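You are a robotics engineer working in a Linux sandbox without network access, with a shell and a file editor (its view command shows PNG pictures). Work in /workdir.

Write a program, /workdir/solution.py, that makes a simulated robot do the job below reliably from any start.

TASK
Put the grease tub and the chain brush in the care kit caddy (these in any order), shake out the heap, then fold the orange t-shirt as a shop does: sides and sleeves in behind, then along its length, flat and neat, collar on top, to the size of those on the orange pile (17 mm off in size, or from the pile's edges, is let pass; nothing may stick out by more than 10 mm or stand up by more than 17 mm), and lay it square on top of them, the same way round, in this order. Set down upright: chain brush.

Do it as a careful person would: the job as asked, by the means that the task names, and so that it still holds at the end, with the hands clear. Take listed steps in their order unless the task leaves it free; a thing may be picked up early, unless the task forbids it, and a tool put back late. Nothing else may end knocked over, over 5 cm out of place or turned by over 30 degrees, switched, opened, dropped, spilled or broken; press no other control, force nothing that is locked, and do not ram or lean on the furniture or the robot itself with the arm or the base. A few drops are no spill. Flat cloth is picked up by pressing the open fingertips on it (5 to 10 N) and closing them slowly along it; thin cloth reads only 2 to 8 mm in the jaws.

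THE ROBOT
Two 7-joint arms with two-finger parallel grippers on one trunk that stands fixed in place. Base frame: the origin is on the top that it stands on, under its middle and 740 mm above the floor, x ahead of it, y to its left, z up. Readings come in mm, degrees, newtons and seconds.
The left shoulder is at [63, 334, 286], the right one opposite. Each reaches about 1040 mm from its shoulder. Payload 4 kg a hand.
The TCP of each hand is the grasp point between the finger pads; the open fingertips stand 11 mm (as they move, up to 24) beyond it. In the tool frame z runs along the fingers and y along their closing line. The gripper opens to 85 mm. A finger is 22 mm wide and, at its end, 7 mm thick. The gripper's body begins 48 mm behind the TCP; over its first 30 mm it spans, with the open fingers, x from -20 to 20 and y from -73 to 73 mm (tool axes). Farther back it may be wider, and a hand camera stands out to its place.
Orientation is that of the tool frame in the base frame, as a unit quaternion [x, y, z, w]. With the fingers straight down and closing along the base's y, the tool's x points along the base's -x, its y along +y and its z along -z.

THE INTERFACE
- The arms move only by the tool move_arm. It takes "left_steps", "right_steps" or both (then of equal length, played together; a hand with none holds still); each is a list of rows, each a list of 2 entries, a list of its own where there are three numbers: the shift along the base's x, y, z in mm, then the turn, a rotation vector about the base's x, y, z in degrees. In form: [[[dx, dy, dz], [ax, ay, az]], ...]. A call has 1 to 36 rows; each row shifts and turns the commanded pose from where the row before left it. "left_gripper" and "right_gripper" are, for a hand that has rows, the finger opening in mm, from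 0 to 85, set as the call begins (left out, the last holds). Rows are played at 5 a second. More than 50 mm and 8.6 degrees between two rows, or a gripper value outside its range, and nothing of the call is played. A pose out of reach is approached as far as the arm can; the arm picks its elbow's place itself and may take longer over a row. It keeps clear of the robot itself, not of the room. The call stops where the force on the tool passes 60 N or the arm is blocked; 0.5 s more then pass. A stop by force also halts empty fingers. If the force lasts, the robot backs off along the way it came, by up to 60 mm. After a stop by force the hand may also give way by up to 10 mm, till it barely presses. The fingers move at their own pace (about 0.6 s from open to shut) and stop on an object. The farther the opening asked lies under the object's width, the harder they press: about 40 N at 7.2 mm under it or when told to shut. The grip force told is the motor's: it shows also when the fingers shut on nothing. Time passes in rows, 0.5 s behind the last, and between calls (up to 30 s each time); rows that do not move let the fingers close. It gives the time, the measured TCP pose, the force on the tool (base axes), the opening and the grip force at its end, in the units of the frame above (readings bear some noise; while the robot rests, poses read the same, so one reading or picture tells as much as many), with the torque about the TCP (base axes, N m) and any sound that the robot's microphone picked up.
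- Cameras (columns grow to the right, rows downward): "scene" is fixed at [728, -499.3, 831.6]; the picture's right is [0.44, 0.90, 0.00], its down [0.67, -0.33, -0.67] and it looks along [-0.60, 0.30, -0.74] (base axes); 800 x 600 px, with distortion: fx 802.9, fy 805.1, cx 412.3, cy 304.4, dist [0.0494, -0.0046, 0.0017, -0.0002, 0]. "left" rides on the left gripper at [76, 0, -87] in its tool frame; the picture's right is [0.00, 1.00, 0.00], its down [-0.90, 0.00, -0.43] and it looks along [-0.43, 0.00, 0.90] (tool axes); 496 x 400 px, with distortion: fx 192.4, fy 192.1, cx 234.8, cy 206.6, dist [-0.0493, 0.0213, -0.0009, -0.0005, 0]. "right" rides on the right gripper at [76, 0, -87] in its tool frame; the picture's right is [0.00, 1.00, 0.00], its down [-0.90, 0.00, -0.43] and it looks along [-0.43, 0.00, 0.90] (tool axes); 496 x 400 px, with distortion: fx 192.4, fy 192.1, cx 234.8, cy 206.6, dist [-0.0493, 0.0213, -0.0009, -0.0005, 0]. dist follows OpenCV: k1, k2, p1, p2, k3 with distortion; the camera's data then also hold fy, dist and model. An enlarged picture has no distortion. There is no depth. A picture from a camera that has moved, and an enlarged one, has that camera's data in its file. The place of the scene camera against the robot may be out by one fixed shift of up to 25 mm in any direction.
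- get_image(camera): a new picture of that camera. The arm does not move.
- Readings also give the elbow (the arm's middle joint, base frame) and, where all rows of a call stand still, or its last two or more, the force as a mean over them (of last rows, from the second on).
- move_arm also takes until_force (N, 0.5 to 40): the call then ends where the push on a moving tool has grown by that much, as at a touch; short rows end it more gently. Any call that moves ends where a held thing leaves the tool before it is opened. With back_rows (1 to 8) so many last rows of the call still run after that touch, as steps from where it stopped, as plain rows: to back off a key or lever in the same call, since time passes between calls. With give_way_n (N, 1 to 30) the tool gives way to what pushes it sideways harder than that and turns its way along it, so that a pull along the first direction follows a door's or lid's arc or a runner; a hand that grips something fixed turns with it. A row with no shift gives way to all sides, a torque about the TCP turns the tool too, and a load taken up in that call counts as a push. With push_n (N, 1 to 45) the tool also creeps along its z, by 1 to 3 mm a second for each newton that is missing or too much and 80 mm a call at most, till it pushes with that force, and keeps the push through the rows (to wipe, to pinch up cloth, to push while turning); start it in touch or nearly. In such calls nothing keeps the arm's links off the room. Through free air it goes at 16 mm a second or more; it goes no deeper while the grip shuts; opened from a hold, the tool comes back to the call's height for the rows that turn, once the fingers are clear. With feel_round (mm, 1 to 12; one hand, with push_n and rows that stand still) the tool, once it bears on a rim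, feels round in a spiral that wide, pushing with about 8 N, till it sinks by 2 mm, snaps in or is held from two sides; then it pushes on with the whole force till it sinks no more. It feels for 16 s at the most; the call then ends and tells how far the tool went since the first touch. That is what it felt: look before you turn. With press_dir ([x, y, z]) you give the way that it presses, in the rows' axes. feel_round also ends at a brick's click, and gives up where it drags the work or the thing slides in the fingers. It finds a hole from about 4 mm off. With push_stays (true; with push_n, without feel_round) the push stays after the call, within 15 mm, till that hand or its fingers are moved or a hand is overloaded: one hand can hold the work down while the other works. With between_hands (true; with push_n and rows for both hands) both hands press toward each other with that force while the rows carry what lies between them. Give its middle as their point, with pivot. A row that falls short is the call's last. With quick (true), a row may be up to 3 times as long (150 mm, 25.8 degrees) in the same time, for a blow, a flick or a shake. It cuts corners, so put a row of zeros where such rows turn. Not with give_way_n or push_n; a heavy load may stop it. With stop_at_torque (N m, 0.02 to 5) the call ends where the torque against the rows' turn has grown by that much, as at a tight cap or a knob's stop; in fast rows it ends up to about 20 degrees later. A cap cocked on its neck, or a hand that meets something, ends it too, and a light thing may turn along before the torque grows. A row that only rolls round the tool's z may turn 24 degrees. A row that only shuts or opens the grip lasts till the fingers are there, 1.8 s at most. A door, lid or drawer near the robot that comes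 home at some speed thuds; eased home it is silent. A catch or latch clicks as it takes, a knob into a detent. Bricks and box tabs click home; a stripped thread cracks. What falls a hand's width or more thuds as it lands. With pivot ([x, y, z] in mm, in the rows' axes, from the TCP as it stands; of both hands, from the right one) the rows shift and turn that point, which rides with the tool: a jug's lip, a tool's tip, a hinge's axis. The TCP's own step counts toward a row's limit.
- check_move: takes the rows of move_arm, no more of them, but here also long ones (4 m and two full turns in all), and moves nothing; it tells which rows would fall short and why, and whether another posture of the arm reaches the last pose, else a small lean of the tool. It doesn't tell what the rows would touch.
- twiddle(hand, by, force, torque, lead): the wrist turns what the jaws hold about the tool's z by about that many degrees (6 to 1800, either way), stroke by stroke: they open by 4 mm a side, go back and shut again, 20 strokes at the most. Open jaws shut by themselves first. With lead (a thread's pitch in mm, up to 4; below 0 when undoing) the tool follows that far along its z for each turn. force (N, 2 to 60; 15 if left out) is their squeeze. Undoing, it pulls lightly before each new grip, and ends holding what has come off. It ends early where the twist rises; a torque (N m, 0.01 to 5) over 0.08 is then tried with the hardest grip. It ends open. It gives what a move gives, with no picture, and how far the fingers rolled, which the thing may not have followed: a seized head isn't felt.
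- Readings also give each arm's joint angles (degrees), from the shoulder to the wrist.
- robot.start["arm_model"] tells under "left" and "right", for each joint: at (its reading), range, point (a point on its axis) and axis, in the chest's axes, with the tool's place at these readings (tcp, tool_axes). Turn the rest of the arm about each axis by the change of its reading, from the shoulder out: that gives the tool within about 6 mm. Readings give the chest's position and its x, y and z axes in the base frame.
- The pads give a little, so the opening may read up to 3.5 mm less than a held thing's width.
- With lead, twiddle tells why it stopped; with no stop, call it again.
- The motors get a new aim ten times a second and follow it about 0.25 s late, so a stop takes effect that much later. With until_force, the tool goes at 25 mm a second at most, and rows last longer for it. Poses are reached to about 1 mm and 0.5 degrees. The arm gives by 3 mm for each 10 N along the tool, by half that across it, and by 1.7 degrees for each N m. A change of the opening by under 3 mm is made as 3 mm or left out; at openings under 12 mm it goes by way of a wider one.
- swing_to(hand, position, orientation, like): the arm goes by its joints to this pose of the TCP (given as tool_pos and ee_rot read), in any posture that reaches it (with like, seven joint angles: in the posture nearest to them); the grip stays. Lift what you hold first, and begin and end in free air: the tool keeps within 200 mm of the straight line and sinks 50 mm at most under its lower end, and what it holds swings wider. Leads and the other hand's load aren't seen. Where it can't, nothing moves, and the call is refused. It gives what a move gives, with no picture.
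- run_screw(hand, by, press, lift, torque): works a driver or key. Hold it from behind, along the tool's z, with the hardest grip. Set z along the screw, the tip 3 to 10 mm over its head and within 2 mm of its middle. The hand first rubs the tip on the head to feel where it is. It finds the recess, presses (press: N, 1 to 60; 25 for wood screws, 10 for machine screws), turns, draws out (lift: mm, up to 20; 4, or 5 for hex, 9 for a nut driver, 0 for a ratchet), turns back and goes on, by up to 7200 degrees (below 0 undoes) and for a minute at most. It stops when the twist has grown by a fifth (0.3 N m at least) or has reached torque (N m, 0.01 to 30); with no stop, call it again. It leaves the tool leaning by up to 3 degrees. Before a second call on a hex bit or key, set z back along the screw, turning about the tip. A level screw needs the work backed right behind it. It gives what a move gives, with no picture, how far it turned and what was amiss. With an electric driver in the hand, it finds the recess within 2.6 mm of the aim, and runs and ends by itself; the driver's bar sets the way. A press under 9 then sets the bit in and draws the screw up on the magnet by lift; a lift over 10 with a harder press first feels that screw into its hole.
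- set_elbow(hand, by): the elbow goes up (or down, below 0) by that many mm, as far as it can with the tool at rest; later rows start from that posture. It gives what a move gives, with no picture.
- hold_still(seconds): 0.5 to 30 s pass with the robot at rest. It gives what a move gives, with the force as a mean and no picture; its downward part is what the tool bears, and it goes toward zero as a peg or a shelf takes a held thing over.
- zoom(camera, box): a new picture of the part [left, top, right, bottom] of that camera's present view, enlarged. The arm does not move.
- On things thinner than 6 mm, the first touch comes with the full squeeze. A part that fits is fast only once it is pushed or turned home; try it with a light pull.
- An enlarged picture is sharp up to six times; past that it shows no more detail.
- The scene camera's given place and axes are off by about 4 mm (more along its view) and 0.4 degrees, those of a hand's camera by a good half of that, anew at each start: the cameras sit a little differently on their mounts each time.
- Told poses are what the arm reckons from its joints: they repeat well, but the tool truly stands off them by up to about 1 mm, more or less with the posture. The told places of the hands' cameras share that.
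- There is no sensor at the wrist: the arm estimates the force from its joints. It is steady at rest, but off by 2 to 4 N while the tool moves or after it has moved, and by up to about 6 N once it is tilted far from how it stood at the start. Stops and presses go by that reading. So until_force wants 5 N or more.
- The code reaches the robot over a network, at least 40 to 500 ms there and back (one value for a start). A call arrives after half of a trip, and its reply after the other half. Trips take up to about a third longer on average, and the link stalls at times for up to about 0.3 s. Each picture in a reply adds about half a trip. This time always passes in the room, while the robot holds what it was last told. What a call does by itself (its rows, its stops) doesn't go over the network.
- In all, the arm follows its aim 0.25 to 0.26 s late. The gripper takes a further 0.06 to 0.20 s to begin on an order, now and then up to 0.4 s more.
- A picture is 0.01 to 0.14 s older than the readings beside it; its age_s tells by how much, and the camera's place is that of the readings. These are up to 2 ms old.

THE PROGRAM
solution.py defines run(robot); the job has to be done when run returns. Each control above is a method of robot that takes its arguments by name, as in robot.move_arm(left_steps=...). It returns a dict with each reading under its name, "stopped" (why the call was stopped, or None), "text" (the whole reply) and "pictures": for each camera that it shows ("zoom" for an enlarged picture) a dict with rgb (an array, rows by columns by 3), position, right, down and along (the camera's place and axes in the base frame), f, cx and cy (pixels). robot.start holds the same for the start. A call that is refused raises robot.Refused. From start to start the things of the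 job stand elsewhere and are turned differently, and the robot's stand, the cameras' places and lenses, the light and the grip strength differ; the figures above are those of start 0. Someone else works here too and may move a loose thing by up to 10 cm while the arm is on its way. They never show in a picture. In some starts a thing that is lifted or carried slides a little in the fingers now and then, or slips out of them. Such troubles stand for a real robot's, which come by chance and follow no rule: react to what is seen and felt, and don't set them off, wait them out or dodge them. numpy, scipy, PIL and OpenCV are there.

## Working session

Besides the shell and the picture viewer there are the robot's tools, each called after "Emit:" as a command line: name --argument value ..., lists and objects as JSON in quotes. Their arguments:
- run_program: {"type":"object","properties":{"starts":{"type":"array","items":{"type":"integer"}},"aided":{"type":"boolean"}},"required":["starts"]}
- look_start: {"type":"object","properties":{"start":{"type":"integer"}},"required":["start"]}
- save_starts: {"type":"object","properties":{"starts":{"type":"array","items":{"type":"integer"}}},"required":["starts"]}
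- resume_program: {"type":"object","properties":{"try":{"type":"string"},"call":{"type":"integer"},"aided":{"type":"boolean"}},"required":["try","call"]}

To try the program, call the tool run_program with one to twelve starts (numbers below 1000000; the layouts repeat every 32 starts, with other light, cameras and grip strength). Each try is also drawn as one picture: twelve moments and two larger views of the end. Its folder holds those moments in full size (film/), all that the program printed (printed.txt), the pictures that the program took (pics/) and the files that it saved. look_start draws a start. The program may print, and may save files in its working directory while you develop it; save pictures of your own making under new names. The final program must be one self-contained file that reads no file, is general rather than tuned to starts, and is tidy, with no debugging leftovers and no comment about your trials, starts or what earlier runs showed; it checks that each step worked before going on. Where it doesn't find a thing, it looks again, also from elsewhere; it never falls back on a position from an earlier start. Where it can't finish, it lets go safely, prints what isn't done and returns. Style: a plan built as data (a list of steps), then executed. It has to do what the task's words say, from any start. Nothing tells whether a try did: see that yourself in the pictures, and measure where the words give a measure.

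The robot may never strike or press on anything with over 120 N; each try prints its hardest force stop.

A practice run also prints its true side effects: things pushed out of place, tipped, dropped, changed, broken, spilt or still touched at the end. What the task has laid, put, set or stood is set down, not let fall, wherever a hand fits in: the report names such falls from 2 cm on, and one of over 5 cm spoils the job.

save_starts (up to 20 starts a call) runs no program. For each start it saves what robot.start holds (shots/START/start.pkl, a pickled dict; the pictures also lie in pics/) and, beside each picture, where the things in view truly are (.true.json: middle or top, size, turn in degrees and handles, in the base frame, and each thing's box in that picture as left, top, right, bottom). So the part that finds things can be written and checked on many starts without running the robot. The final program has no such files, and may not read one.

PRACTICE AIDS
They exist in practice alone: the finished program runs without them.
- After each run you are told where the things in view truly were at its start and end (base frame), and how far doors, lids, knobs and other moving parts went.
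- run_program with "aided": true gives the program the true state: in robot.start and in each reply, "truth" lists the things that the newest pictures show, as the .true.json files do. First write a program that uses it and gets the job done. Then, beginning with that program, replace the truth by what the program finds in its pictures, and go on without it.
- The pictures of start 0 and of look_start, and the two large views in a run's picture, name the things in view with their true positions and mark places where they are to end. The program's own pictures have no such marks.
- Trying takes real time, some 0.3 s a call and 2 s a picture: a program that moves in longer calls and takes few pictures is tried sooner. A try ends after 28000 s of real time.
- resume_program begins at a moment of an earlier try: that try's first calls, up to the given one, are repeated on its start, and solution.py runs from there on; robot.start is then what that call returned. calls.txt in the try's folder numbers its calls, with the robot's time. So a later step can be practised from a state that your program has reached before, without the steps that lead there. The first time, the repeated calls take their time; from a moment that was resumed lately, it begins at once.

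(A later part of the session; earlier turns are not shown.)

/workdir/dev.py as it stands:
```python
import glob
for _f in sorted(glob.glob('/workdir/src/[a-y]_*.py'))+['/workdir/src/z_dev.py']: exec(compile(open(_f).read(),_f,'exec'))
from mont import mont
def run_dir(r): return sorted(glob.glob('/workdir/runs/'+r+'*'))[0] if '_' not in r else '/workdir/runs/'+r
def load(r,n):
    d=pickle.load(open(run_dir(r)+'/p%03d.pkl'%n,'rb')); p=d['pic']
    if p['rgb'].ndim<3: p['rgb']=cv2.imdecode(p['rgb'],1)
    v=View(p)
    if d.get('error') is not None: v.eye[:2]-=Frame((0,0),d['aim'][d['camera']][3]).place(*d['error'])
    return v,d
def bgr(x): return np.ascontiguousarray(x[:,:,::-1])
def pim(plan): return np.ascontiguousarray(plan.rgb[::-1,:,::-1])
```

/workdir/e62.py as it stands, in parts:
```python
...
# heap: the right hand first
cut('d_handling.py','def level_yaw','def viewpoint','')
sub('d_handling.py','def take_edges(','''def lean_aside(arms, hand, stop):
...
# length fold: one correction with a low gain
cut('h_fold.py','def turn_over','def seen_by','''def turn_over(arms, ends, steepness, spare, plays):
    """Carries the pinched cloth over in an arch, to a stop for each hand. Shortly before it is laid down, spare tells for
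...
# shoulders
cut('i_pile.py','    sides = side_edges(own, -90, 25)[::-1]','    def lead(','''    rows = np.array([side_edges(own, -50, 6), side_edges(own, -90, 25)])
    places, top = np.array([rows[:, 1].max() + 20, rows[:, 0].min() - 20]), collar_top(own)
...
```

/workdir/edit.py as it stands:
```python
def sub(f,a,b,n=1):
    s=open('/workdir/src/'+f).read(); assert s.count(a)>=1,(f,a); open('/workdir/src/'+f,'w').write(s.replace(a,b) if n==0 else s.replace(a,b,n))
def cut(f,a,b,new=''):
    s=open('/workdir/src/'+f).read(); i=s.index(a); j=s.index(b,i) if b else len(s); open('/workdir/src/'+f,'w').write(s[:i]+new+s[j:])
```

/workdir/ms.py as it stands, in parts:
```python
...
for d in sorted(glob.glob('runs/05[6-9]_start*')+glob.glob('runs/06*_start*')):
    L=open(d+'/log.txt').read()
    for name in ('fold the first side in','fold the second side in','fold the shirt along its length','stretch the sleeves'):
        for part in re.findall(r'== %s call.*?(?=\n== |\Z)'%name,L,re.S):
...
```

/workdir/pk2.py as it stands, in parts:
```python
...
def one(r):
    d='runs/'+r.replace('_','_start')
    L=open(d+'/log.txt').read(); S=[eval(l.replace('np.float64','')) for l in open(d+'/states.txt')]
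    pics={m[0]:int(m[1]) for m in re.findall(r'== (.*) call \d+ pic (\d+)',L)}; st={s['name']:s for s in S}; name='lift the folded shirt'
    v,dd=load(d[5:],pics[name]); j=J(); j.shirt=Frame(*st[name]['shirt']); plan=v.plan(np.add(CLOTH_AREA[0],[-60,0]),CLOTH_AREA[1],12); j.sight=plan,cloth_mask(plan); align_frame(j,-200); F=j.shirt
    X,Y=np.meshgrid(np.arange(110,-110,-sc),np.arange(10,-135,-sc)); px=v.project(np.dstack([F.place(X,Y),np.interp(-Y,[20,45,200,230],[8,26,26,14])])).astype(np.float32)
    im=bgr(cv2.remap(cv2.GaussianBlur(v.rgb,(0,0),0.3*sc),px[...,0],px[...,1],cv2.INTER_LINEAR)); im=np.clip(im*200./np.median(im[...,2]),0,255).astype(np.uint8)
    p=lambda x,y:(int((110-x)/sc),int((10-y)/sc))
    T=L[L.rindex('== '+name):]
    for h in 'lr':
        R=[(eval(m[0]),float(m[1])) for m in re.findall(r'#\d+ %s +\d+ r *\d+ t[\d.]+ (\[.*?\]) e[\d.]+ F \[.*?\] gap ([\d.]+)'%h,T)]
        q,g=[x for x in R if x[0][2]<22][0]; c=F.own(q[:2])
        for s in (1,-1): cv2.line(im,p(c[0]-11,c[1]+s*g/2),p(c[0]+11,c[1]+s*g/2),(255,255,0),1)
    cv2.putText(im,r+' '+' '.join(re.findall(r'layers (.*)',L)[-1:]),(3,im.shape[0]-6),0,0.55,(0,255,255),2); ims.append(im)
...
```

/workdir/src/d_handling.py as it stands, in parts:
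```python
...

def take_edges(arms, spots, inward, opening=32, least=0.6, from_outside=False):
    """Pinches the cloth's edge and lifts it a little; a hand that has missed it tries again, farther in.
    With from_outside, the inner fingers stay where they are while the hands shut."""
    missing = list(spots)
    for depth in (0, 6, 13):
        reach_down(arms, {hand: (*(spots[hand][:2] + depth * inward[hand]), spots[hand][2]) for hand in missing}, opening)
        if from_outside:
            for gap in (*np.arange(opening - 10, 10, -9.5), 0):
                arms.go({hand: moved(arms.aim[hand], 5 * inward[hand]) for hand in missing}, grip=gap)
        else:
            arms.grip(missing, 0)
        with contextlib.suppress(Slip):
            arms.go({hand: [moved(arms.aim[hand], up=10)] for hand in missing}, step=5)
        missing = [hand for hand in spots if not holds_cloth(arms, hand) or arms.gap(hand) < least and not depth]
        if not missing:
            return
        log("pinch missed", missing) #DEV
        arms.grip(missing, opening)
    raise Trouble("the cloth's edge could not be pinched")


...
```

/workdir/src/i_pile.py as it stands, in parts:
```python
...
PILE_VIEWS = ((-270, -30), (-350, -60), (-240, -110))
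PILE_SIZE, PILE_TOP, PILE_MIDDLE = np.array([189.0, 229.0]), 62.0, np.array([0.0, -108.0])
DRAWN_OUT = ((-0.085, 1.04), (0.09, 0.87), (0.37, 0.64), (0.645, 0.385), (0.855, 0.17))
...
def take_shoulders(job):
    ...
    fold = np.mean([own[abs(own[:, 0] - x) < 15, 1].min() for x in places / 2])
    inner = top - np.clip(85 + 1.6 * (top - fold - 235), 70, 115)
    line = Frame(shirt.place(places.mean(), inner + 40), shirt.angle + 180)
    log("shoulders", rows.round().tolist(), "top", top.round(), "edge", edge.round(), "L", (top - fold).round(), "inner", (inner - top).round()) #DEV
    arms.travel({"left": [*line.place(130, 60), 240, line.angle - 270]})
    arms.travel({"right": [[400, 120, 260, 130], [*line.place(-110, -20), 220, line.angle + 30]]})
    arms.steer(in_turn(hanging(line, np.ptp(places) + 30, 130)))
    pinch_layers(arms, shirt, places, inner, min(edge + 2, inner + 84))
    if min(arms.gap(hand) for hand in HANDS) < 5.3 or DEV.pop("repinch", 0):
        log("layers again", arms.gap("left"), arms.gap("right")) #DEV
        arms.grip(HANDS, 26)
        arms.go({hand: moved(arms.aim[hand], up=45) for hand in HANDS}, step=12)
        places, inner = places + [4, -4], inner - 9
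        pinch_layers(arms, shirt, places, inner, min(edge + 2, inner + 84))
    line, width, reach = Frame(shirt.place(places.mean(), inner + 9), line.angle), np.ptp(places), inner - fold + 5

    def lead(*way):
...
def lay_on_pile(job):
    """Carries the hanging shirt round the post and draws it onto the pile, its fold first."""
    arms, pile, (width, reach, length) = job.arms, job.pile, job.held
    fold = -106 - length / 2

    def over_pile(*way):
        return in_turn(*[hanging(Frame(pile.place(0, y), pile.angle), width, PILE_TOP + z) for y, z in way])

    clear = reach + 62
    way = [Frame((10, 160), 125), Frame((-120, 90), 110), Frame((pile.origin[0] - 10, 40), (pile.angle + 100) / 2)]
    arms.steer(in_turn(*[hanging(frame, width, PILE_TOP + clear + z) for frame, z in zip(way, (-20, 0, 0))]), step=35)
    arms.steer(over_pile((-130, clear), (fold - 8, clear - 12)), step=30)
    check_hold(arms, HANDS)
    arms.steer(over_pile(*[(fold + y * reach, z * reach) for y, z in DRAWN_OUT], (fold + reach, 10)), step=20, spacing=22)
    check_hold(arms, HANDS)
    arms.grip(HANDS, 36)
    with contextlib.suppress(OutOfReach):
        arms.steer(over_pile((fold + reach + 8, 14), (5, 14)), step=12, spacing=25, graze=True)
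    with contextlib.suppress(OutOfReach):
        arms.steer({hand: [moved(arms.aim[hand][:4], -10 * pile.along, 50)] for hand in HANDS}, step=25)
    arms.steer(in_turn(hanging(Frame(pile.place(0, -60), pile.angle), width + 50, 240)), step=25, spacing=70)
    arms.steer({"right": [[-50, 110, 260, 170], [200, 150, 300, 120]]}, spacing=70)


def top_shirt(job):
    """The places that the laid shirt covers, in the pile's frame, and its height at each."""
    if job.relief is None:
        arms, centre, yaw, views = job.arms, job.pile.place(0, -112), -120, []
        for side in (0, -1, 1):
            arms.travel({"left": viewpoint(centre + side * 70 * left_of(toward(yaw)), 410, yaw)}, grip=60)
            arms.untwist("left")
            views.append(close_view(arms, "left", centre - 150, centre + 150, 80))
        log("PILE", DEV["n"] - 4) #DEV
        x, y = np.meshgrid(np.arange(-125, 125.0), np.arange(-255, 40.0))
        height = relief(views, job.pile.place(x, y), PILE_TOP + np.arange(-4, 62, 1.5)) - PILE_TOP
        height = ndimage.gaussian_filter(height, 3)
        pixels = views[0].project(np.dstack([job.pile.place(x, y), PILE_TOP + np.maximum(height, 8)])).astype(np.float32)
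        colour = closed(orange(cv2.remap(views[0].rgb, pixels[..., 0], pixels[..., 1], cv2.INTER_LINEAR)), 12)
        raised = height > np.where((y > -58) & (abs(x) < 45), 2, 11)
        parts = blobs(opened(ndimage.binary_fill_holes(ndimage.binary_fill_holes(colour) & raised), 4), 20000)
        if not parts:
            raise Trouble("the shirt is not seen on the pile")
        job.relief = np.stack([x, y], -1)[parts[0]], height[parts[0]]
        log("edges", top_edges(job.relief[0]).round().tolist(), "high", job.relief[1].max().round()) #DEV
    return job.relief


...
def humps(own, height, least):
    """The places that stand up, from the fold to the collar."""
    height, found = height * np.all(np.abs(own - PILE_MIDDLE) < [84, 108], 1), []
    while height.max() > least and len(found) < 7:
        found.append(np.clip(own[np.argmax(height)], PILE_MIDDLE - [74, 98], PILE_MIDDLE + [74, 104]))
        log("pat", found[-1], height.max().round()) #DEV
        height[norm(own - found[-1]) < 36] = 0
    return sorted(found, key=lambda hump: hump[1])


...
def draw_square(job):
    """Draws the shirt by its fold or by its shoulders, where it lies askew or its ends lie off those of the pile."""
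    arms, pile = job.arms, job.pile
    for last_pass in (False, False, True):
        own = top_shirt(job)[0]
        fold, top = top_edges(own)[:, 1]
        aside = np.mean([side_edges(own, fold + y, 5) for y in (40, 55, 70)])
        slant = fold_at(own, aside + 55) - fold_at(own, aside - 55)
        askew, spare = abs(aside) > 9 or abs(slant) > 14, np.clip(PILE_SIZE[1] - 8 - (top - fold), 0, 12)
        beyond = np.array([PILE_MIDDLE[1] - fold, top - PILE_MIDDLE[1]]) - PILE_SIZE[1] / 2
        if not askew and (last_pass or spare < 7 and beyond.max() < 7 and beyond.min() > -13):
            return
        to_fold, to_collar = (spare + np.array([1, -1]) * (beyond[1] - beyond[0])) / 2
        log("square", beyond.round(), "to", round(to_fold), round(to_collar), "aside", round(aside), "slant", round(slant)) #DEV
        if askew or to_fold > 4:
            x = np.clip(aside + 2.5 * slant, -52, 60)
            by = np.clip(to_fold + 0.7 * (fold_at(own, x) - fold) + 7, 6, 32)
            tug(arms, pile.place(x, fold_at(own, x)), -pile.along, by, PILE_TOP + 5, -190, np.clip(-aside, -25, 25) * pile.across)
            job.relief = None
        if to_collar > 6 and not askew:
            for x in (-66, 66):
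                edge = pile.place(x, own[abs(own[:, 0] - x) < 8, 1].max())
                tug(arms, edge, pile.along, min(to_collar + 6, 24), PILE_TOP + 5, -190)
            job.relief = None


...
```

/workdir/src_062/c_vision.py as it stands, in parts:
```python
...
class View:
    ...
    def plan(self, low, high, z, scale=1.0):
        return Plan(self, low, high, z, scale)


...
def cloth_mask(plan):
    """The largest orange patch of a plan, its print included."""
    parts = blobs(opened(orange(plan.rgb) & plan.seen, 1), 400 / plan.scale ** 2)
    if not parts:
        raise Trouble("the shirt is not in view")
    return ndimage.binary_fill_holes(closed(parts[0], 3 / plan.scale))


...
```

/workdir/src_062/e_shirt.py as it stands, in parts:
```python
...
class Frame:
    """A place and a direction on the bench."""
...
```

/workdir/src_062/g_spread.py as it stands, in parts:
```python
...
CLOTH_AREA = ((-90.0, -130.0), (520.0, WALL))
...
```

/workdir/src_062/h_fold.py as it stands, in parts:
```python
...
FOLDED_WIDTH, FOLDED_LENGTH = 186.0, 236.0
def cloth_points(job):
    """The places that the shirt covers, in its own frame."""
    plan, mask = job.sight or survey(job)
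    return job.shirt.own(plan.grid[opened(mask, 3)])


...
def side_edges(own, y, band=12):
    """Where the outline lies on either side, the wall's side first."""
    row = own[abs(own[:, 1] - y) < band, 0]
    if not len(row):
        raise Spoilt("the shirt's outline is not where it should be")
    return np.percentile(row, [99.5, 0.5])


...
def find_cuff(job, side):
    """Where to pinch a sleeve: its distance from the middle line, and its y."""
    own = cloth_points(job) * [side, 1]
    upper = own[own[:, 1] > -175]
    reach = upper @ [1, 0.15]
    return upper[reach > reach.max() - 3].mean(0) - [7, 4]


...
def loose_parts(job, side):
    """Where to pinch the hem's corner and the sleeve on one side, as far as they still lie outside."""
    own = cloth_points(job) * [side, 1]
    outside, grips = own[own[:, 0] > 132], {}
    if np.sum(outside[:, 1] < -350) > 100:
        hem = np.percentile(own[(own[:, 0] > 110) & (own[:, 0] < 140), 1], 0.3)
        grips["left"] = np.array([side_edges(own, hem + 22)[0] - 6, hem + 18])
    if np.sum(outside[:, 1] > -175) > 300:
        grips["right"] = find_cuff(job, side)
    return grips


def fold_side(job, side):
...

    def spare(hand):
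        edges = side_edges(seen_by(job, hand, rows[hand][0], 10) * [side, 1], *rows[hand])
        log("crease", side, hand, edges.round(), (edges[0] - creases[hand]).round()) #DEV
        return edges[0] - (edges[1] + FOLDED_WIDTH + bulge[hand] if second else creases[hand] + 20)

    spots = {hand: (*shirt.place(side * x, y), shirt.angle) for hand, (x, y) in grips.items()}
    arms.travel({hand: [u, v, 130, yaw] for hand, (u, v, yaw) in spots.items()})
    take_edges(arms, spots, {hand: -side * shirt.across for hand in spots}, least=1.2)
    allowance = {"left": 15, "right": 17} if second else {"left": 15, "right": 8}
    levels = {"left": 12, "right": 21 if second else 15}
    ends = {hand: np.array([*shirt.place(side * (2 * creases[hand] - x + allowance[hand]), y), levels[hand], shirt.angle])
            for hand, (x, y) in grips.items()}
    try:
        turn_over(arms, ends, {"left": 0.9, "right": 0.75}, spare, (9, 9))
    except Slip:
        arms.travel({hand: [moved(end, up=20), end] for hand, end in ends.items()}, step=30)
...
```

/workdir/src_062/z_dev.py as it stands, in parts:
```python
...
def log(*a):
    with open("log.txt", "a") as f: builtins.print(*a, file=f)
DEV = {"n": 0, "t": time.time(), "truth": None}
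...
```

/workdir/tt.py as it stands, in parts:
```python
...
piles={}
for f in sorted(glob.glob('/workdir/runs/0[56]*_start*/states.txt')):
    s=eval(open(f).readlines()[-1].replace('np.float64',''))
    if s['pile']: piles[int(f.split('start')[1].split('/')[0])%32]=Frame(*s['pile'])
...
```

View /workdir/v/a.png

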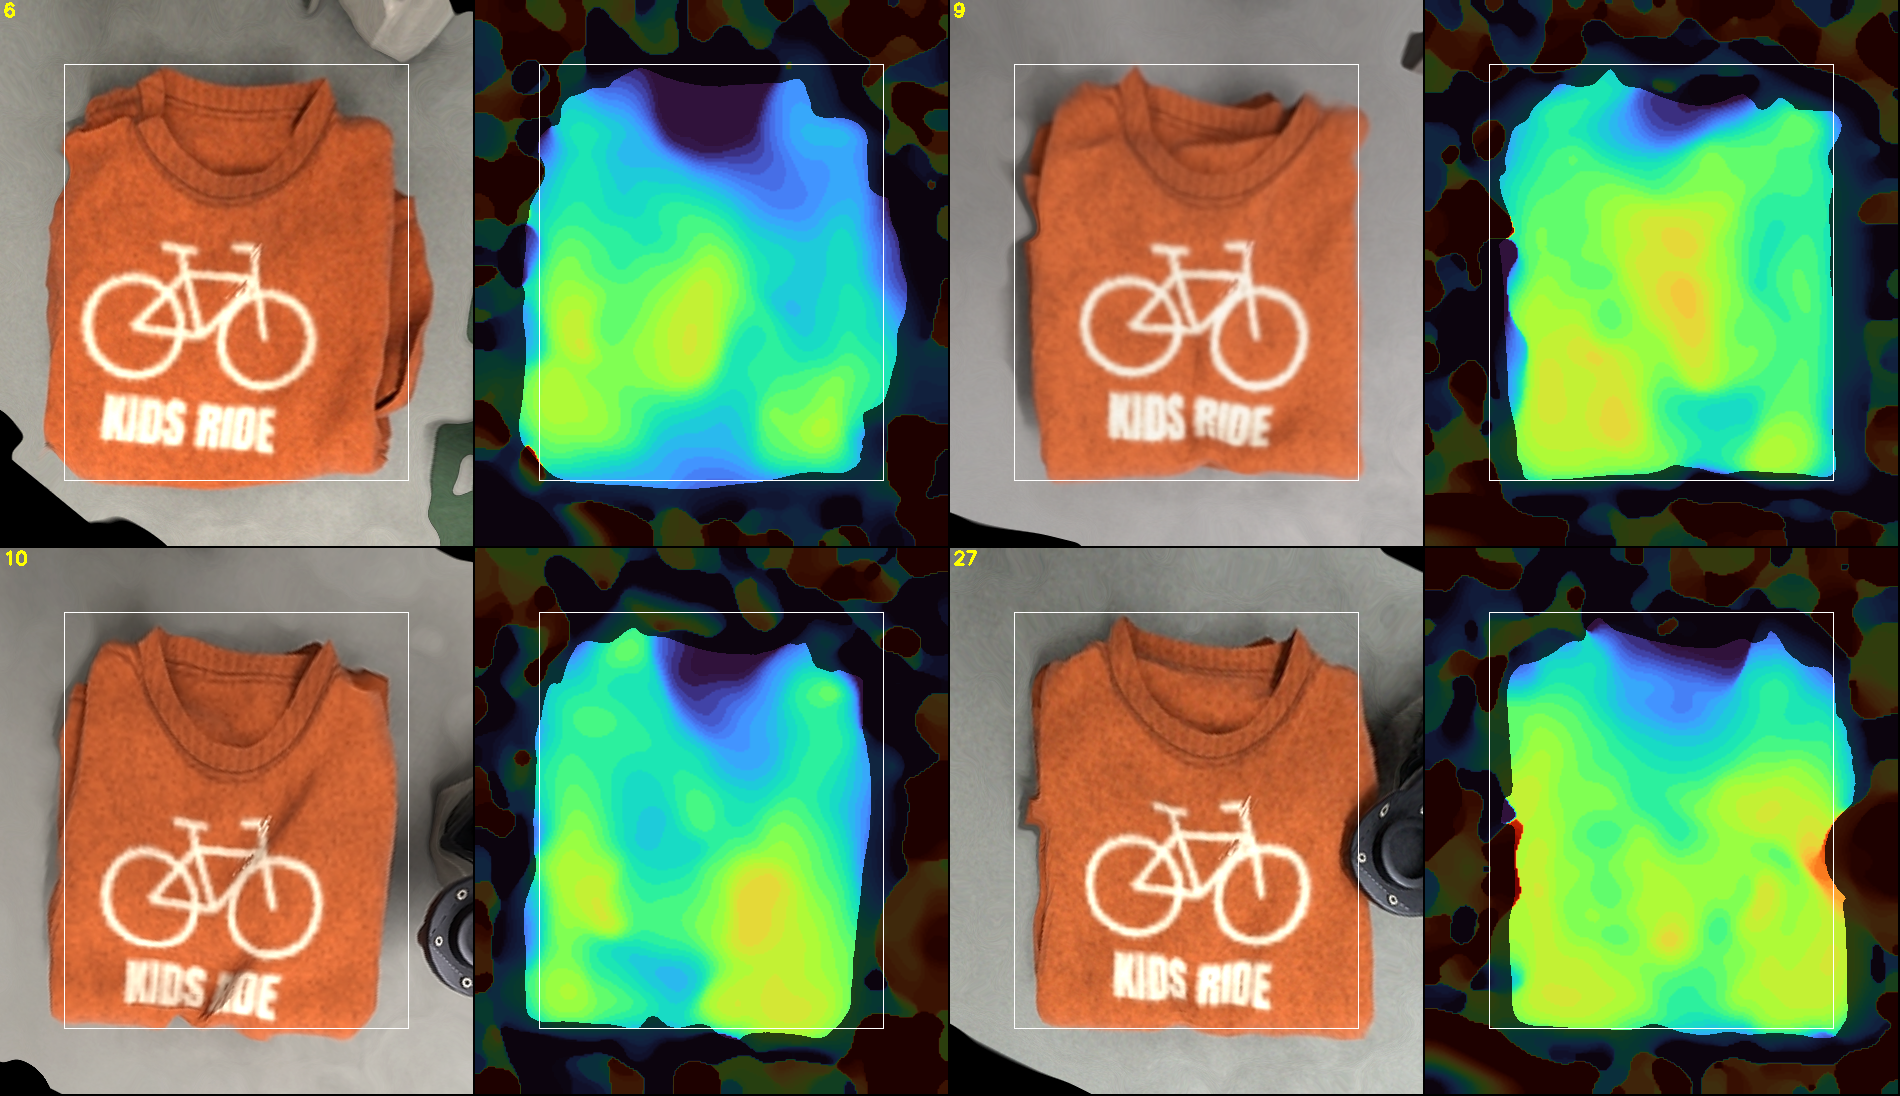

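```bash
cd /workdir && cp -r src src_063 && python3 - <<'E'
from edit import *
sub('d_handling.py','def take_edges(arms, spots, inward, opening=32, least=0.6, from_outside=False):','def take_edges(arms, spots, inward, opening=32, least=0.6, from_outside=False, depths=(0, 6, 13)):')
sub('d_handling.py','    for depth in (0, 6, 13):','    for depth in depths:')
sub('h_fold.py','for hand in spots}, least=1.2)','for hand in spots}, least=1.2, depths=(0,))')
cut('h_fold.py','    own = cloth_points(job) * [side, 1]\n    outside, grips','    return grips','''    own, grips = cloth_points(job) * [side, 1], {}
    low = own[own[:, 1] < -350]
    limit = 132 if side < 0 else min(low[:, 0].min(initial=0) + FOLDED_WIDTH + 24, 132)
    if np.sum(low[:, 0] > limit) > 100:
        hem = np.percentile(low[abs(low[:, 0] - limit + 7) < 15, 1], 0.7)
        grips["left"] = np.array([side_edges(own, hem + 22)[0] - 6, hem + 18])
    if np.sum((own[:, 0] > 132) & (own[:, 1] > -175)) > 300:
        grips["right"] = find_cuff(job, side)
''')
sub('i_pile.py',' or DEV.pop("repinch", 0)','')
sub('i_pile.py','np.array([0.0, -108.0])','np.array([0.0, -106.0])')
sub('i_pile.py','fold = -106 - length / 2','fold = PILE_MIDDLE[1] + 1.5 - length / 2')
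sub('i_pile.py','''        job.relief = np.stack''','''        rim = (ndimage.distance_transform_edt(parts[0]) < 9) & (y < -45)
        height[rim] = np.minimum(height[rim], np.median(height[parts[0]]))
        job.relief = np.stack''')
sub('i_pile.py','''    height, found = height * np.all(''','''    least = min(least, np.median(height) + 11)
    height, found = height * np.all(''')
sub('i_pile.py','''    for last_pass in (False, False, True):
        own = top_shirt(job)[0]''','''    for most_aside in (10, 16):
        own = top_shirt(job)[0]''')
sub('i_pile.py','abs(aside) > 9 or abs(slant) > 14','abs(aside) > most_aside or abs(slant) > 13')
sub('i_pile.py','if not askew and (last_pass or spare < 7 and beyond.max() < 7 and beyond.min() > -13):','if not askew and spare < 7 and beyond.max() < 7 and beyond.min() > -14:')
sub('i_pile.py','+ 7, 6, 32)','+ 7, 10, 32)')
E
sed -n '/^def loose_parts/,/^def fold_side/p' src/h_fold.py; cat src/c_vision.py src/e_shirt.py
```

```text
def loose_parts(job, side):
    """Where to pinch the hem's corner and the sleeve on one side, as far as they still lie outside."""
    own, grips = cloth_points(job) * [side, 1], {}
    low = own[own[:, 1] < -350]
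    limit = 132 if side < 0 else min(low[:, 0].min(initial=0) + FOLDED_WIDTH + 24, 132)
    if np.sum(low[:, 0] > limit) > 100:
        hem = np.percentile(low[abs(low[:, 0] - limit + 7) < 15, 1], 0.7)
        grips["left"] = np.array([side_edges(own, hem + 22)[0] - 6, hem + 18])
    if np.sum((own[:, 0] > 132) & (own[:, 1] > -175)) > 300:
        grips["right"] = find_cuff(job, side)
    return grips


def fold_side(job, side):


# ---------------------------------------------------------------------------------------------
# Pictures
# ---------------------------------------------------------------------------------------------
class View:
    """A picture with its camera, in the bench frame."""

    def __init__(self, picture):
        self.rgb = np.ascontiguousarray(picture["rgb"])
        self.eye = BENCH.T @ picture["position"]
        self.axes = np.array([picture["right"], picture["down"], picture["along"]]) @ BENCH
        self.matrix = np.array([[picture["f"], 0, picture["cx"]],
                                [0, picture.get("fy", picture["f"]), picture["cy"]], [0, 0, 1.0]])
        self.dist = np.zeros(5) if picture.get("dist") is None else np.array(picture["dist"], float)

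    def project(self, points):
        local = (np.asarray(points, float) - self.eye) @ self.axes.T
        depth = np.maximum(local[..., 2], 1e-3)
        x, y = np.clip(local[..., 0] / depth, -3, 3), np.clip(local[..., 1] / depth, -3, 3)
        k1, k2, p1, p2, k3 = self.dist
        r2 = x * x + y * y
        gain = 1 + np.minimum(r2, 3) * (k1 + np.minimum(r2, 3) * (k2 + np.minimum(r2, 3) * k3))
        x, y = (x * gain + 2 * p1 * x * y + p2 * (r2 + 2 * x * x),
                y * gain + p1 * (r2 + 2 * y * y) + 2 * p2 * x * y)
        return np.stack([x, y], -1) * np.diag(self.matrix)[:2] + self.matrix[:2, 2]

    def rays(self, pixels):
        flat = cv2.undistortPoints(np.asarray(pixels, float).reshape(-1, 1, 2), self.matrix, self.dist)[:, 0]
        return np.column_stack([flat, np.ones(len(flat))]) @ self.axes

    def on_level(self, pixels, z):
        rays = self.rays(pixels)
        return (self.eye + rays * ((z - self.eye[2]) / np.minimum(rays[:, 2:], -1e-3)))[:, :2]

    def box_round(self, points, border=6):
        pixels = self.project(points)
        size = self.rgb.shape[1::-1]
        return [*np.clip(pixels.min(0) - border, 0, size), *np.clip(pixels.max(0) + border, 0, size)]

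    def plan(self, low, high, z, scale=1.0):
        return Plan(self, low, high, z, scale)


class Plan:
    """A picture laid onto the level z, seen from above: columns along u, rows along v."""

    def __init__(self, view, low, high, z, scale):
        self.low, self.scale, self.eye, self.z = np.array(low, float), scale, view.eye, z
        u, v = np.meshgrid(np.arange(low[0], high[0], scale), np.arange(low[1], high[1], scale))
        pixels = view.project(np.stack([u, v, np.full_like(u, z)], -1)).astype(np.float32)
        self.grid = np.stack([u, v], -1)
        self.rgb = cv2.remap(view.rgb, pixels[..., 0], pixels[..., 1], cv2.INTER_LINEAR)
        self.seen = np.all((pixels > 1) & (pixels < np.array(view.rgb.shape[1::-1]) - 2), -1)

    def place(self, pixels):
        return self.low + np.asarray(pixels, float) * self.scale

    def sample(self, image, points, order=1):
        index = (np.asarray(points) - self.low) / self.scale
        return ndimage.map_coordinates(image, [index[..., 1], index[..., 0]], order=order, mode="nearest")


def disc(radius):
    size = 2 * int(round(radius)) + 1
    return cv2.getStructuringElement(cv2.MORPH_ELLIPSE, (size, size))


def opened(mask, radius):
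    return cv2.morphologyEx(mask.astype(np.uint8), cv2.MORPH_OPEN, disc(radius)) > 0


def closed(mask, radius):
    return cv2.morphologyEx(mask.astype(np.uint8), cv2.MORPH_CLOSE, disc(radius)) > 0


def closed_grey(image, radius):
    return cv2.morphologyEx(image, cv2.MORPH_CLOSE, disc(radius))


def grown(mask, radius):
    return cv2.dilate(mask.astype(np.uint8), disc(radius)) > 0


def blobs(mask, least):
    """The connected parts of a mask with at least so many pixels, the largest first."""
    count, labels, stats, _ = cv2.connectedComponentsWithStats(mask.astype(np.uint8))
    order = 1 + np.argsort(-stats[1:, cv2.CC_STAT_AREA])
    return [labels == k for k in order if stats[k, cv2.CC_STAT_AREA] >= least]


def warm_hue(rgb):
    """Hue from red (0) to yellow (1), saturation and redness of each pixel."""
    r, g, b = cv2.split(cv2.GaussianBlur(rgb, (0, 0), 0.8).astype(np.float32))
    return (g - b) / np.maximum(r - b, 1), (r - b) / np.maximum(r, 1), r


def orange(rgb):
    hue, saturation, red = warm_hue(rgb)
    return (hue < 0.46) & (hue > 0.05) & (saturation > 0.5) & (red > 38)


def cloth_mask(plan):
    """The largest orange patch of a plan, its print included."""
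    parts = blobs(opened(orange(plan.rgb) & plan.seen, 1), 400 / plan.scale ** 2)
    if not parts:
        raise Trouble("the shirt is not in view")
    return ndimage.binary_fill_holes(closed(parts[0], 3 / plan.scale))


def cloth_tip(plan, mask, direction, sharp=0.0):
    """The corner that reaches farthest in a direction, and the way it points.
    sharp favours pointed corners over round folds."""
    mask = opened(mask, 1.5 / plan.scale)
    points = plan.grid[mask]
    score = points @ unit(direction)
    if sharp:
        score += sharp * plan.scale * ndimage.distance_transform_edt(~opened(mask, 22 / plan.scale))[mask]
    tip = points[score > score.max() - 2].mean(0)
    for _ in range(2):
        near = points[norm(points - tip) < 28]
        outward = unit(tip - near.mean(0))
        reach = near @ outward
        tip = near[reach > reach.max() - 1].mean(0)
    return tip, outward


def relief(views, points, levels, window=7):
    """The height at each of a grid of places: the level at which the views agree best."""
    def grain(view, z):
        pixels = view.project(np.dstack([points, np.full(points.shape[:2], z)])).astype(np.float32)
        grey = np.log(cv2.remap(view.rgb, pixels[..., 0], pixels[..., 1], cv2.INTER_LINEAR).sum(2) + 30.0)
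        detail = ndimage.gaussian_filter(grey, 0.8) - ndimage.gaussian_filter(grey, 3.5)
        return detail / np.sqrt(ndimage.gaussian_filter(detail ** 2, window / 2) + 1e-6)

    scores = []
    for z in levels:
        first, *others = [grain(view, z) for view in views]
        scores.append(ndimage.gaussian_filter(first * sum(others), window))
    scores = ndimage.gaussian_filter1d(scores, 1, axis=0)
    return ndimage.median_filter(np.asarray(levels)[np.argmax(scores, 0)], 7)


# ---------------------------------------------------------------------------------------------
# The shirt's own frame: x across it, y from the hem to the collar, the origin at the collar's top
# ---------------------------------------------------------------------------------------------
HALF_BODY, BODY_LENGTH, NECK_HALF = 157.0, 440.0, 55.0


class Frame:
    """A place and a direction on the bench."""

    def __init__(self, origin, angle):
        self.origin, self.angle = np.array(origin, float), angle
        self.along = toward(angle)
        self.across = left_of(self.along)

    def place(self, x, y):
        return self.origin + np.multiply.outer(x, self.across) + np.multiply.outer(y, self.along)

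    def own(self, points):
        return (np.asarray(points) - self.origin) @ np.column_stack([self.across, self.along])


def depth_map(plan, mask):
    """How far each place lies inside a patch (mm), below zero outside it."""
    inside, outside = ndimage.distance_transform_edt(mask), ndimage.distance_transform_edt(~mask)
    return ndimage.gaussian_filter(np.where(mask, inside - 0.5, 0.5 - outside), 1) * plan.scale


def fit_outline(plan, mask, outline, guess):
    """The frame in which the points of an outline lie best on the patch's edge, and how far off each is."""
    depth = depth_map(plan, mask)

    def misfit(p):
        return plan.sample(depth, Frame(p[:2], p[2]).place(*outline.T))

    p = [*guess.origin, guess.angle]
    for scale in (15, 4):
        p = least_squares(misfit, p, loss="cauchy", f_scale=scale, x_scale=[1, 1, 0.3], diff_step=1e-3).x
    return Frame(p[:2], p[2]), misfit(p)


def fit_spread(plan, mask, guess):
    """The frame of the spread shirt, near a guess. Tucks may draw its outline in, but nothing lies beyond it."""
    depth, expected = depth_map(plan, mask), np.array([*guess.origin, guess.angle])

    def misfit(p):
        beyond = plan.sample(depth, Frame(p[:2], p[2]).place(*SPREAD.T))
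        scale = np.where(beyond > 0, 20, 4)
        return [*(np.sign(beyond) * scale * np.sqrt(np.log1p((beyond / scale) ** 2))), *((p - expected) * [0.3, 0.3, 1.8])]

    fits = [least_squares(misfit, expected + [*(k * guess.across), k / 8], x_scale=[1, 1, 0.3], diff_step=1e-3) for k in (-25, 0, 25)]
    p = min(fits, key=lambda fit: fit.cost).x
    shirt = Frame(p[:2], p[2])
    return shirt, plan.sample(depth, shirt.place(*SPREAD.T))


def both_sides(*lines):
    half = np.vstack([np.linspace(a, b, int(norm(np.subtract(b, a)) / 10) + 2) for a, b in lines])
    return np.vstack([half, half * [-1, 1]])


SPREAD = both_sides([(HALF_BODY, -395), (HALF_BODY, -215)], [(NECK_HALF + 15, -13), (130, -38)], [(0, -6), (30, -4)])
FOLDED = both_sides([(89, -190), (89, -35)], [(0, -217), (65, -216)], [(66, -13), (82, -22)], [(0, -13), (25, -11)])
```

```bash
cd /workdir && python3 - <<'E'
from edit import *
sub('h_fold.py','''    low = own[own[:, 1] < -350]
    limit = 132 if side < 0 else min(low[:, 0].min(initial=0) + FOLDED_WIDTH + 24, 132)
''','''    low, limit = own[own[:, 1] < -350], 132
    if side > 0 and len(low):
        limit = min(np.percentile(low[:, 0], 2) + FOLDED_WIDTH + 22, limit)
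''')
E
cat > lp.py <<'E'
from dev import *
import re
class J: pass
for d in sorted(glob.glob('runs/06[0-3]_start*')):
    L=open(d+'/log.txt').read(); S=[eval(l.replace('np.float64','')) for l in open(d+'/states.txt')]
    pics={m[0]:int(m[1]) for m in re.findall(r'== (.*) call \d+ pic (\d+)',L)}; st={s['name']:s for s in S}; out=[]
    for name in ('fold the second side in','fold the shirt along its length'):
        if name not in pics: continue
        v,dd=load(d[5:],pics[name]); j=J(); j.shirt=Frame(*st[name]['shirt']); plan=v.plan(np.add(CLOTH_AREA[0],[-60,0]),CLOTH_AREA[1],6); j.sight=plan,cloth_mask(plan)
        own=cloth_points(j); low=own[own[:,1]<-350]
        if len(low): out+=[''.join(k[0] for k in loose_parts(j,1)) or '-',int(np.sort(low[:,0])[-100]-np.percentile(low[:,0],2)-FOLDED_WIDTH)]
    print(d[6:8]+d[14:].rjust(3),*out,end=' | ')
E
python3 lp.py
```

```text
60  0 lr 52 - -10 | 60  1 lr 44 - -20 | 60 12 - -11 - -11 | 60 14 lr 33 - -7 | 60 16 lr 36 - -7 | 60 21 lr 44 - -3 | 60 23 lr 45 - -11 | 60 25 lr 41 - -4 | 60 26 lr 38 - -4 | 60 29 | 60 30 lr 41 - -10 | 60  6 lr 45 - -5 | 61 64 | 61 65 lr 50 - -7 | 61 67 lr 58 - -6 | 61 69 | 61 72 lr 51 - -6 | 61 76 lr 59 - -5 | 61 81 | 61 82 lr 39 - -10 | 61 83 lr 52 - -5 | 61 85 lr 57 - -11 | 61 87 lr 50 - -7 | 61 93 lr 44 - -7 | 62 32 lr 51 - -1 | 62 33 lr 53 - 0 | 62 35 lr 54 - -8 | 62 37 lr 52 - -3 | 62 40 lr 50 - -12 | 62 46 lr 51 - -14 | 62 49 lr 57 - -11 | 62 50 lr 45 - 0 | 62 51 lr 54 - -3 | 62 53 lr 54 - -7 | 62 55 lr 57 - -11 | 62 61 lr 52 - -8 | 63 10 lr 52 - -11 | 63 11 lr 53 - -2 | 63 13 lr 54 - -7 | 63  2 lr 51 - -16 | 63 20 lr 52 - -12 | 63 22 lr 45 - -9 | 63 26 lr 44 - -4 | 63 27 lr 50 - -6 | 63 30 lr 28 l 26 | 63  4 lr 51 - -4 | 63  6 lr 41 l 34 | 63  9 lr 44 - -13 | 
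```

```bash
cd /workdir; cat build.sh; wc -l src/*.py; grep -n "DEV\|log(\|dev_" src/[a-y]_*.py | head -100
```

```text
#!/bin/bash
cd /workdir; cat src/[a-y]_*.py src/z_dev.py "$@" > solution.py; python3 -c "import ast;ast.parse(open('solution.py').read())"; date
   256 src/a_geometry.py
   274 src/b_arms.py
   141 src/c_vision.py
   126 src/d_handling.py
    64 src/e_shirt.py
   301 src/f_kit.py
   171 src/g_spread.py
   182 src/h_fold.py
   260 src/i_pile.py
    84 src/y_plan.py
    94 src/z_dev.py
  1953 total
src/b_arms.py:174:        joints = self.joints(hand) #DEV
src/b_arms.py:177:        DEV["calls"] = DEV.get("calls", 0) + 1; log("#%d elbow" % DEV["calls"], hand, "by %.0f" % (then - now), "sw %.0f -> %.0f want %.0f" % (chain.swivel(joints), chain.swivel(self.joints(hand)), swivel), self.joints(hand).round(), self.reading["time_s"], np.round(self.measured(hand) - self.aim[hand], 1), reply["stopped"] or "", [l for l in reply["text"].split("\n") if not l.startswith(("left_", "right_", "time_s", "chest", "left joints", "right joints"))]) #DEV
src/b_arms.py:211:            before = {h: self.joints(h) for h in HANDS} #DEV
src/b_arms.py:214:            trace_move(self, chains, first, reply, before, options) #DEV
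src/b_arms.py:240:        joints = self.joints(hand) #DEV
src/b_arms.py:246:        DEV["calls"] = DEV.get("calls", 0) + 1; log("#%d swing" % DEV["calls"], hand, joints.round(), self.joints(hand).round(), self.reading["time_s"], np.round(self.measured(hand) - q, 1), reply["stopped"] or "", "gap", self.gap(hand)) #DEV
src/b_arms.py:270:        trace_picture(self, camera, box, reply) #DEV
src/c_vision.py:132:        grey = np.log(cv2.remap(view.rgb, pixels[..., 0], pixels[..., 1], cv2.INTER_LINEAR).sum(2) + 30.0)
src/d_handling.py:77:        log("pinch missed", missing) #DEV
src/f_kit.py:47:    grey = np.log(cv2.GaussianBlur(plan.rgb, (0, 0), 0.7).max(2) + 10.0).astype(np.float32)
src/f_kit.py:59:    log("caddy", round(best, 2)) #DEV
src/f_kit.py:97:    DEV["tub"] = (score.max(), score[norm(plan.grid - summit(plan, score)) > 25].max()) #DEV
src/f_kit.py:202:        log("hover", thing["name"], grasp.round(), seen and (seen.origin - frame.origin).round(1)) #DEV
src/f_kit.py:261:    log("brush below", round(shift @ base / (base @ base) * (views[0].eye[2] - level), 1), shift.round(1), find_toppled_brush(views[1], *area) is not None) #DEV
src/f_kit.py:282:    log("righting cost", np.sort(cost)[:3].round() - 135, takes[np.argmin(cost)].round()) #DEV
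src/g_spread.py:21:    log("camera error", Frame((20, 20), -100).own(peak).round(1) / 2, round(score, 3)) #DEV
src/g_spread.py:54:    dev_draw("heap", plan, mask, [tip, fold]) #DEV
src/g_spread.py:79:    dev_draw("apex", plan, mask, [tip, tip - 15 * out]) #DEV
src/g_spread.py:96:    dev_draw("hem", plan, mask, list(corners.values())) #DEV
src/g_spread.py:97:    log("hem span", norm(corners["right"] - corners["left"])) #DEV
src/g_spread.py:142:        log("off", off.round()) #DEV
src/g_spread.py:143:        if DEV.pop("relay", 0): off += 50 #DEV
src/g_spread.py:153:    log("drift", drift.round()) #DEV
src/g_spread.py:155:    log("frame", job.shirt.origin.round(), round(job.shirt.angle, 1), "misfit", np.percentile(np.abs(misfit), [50, 80, 95]).round(1)) #DEV
src/h_fold.py:57:    log("cuffs", np.round(list(cuffs.values())).tolist(), "slack", np.round(list(slack.values()))) #DEV
src/h_fold.py:123:    log("grips", side, np.round(list(grips.values())).tolist(), np.round(list(creases.values())), round(tucked_in(job, side))) #DEV
src/h_fold.py:127:        log("crease", side, hand, edges.round(), (edges[0] - creases[hand]).round()) #DEV
src/h_fold.py:143:    log("crease after", side, [(side_edges(cloth_points(job) * [side, 1], *rows[hand]) - [creases[hand], 0]).round().tolist() for hand in HANDS]) #DEV
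src/h_fold.py:159:    log("grips", np.round(list(grips.values())).tolist(), "widths", np.round(widths)) #DEV
src/h_fold.py:165:        log("fold", hand, fold.round(), "top", seen[:, 1].max().round()) #DEV
src/i_pile.py:32:        log("pile", job.pile.origin.round(), round(job.pile.angle, 1), np.abs(misfit).mean().round(1)) #DEV
src/i_pile.py:46:        log("room", np.round(room)) #DEV
src/i_pile.py:77:    log("hangs to", [z[cloth & (abs(x - k) < 15)].min(initial=999) for k in (-60, 0, 60)], "level", round(level)) #DEV
src/i_pile.py:91:    log("shoulders", rows.round().tolist(), "top", top.round(), "edge", edge.round(), "L", (top - fold).round(), "inner", (inner - top).round()) #DEV
src/i_pile.py:97:        log("layers again", arms.gap("left"), arms.gap("right")) #DEV
src/i_pile.py:108:        log("layers", arms.gap("left"), arms.gap("right")) #DEV
src/i_pile.py:158:        log("PILE", DEV["n"] - 4) #DEV
src/i_pile.py:171:        log("edges", top_edges(job.relief[0]).round().tolist(), "high", job.relief[1].max().round()) #DEV
src/i_pile.py:188:        log("pat", found[-1], height.max().round()) #DEV
src/i_pile.py:218:        log("collar", round(x), round(y)) #DEV
src/i_pile.py:239:        log("square", beyond.round(), "to", round(to_fold), round(to_collar), "aside", round(aside), "slant", round(slant)) #DEV
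src/y_plan.py:70:        log("==", name, "call", DEV.get("calls", 0), "pic", DEV["n"]) #DEV
src/y_plan.py:71:        dev_save(job, name) #DEV
src/y_plan.py:77:            log("TROUBLE", repr(trouble), "" if isinstance(trouble, Trouble) else __import__("traceback").format_exc()) #DEV
```

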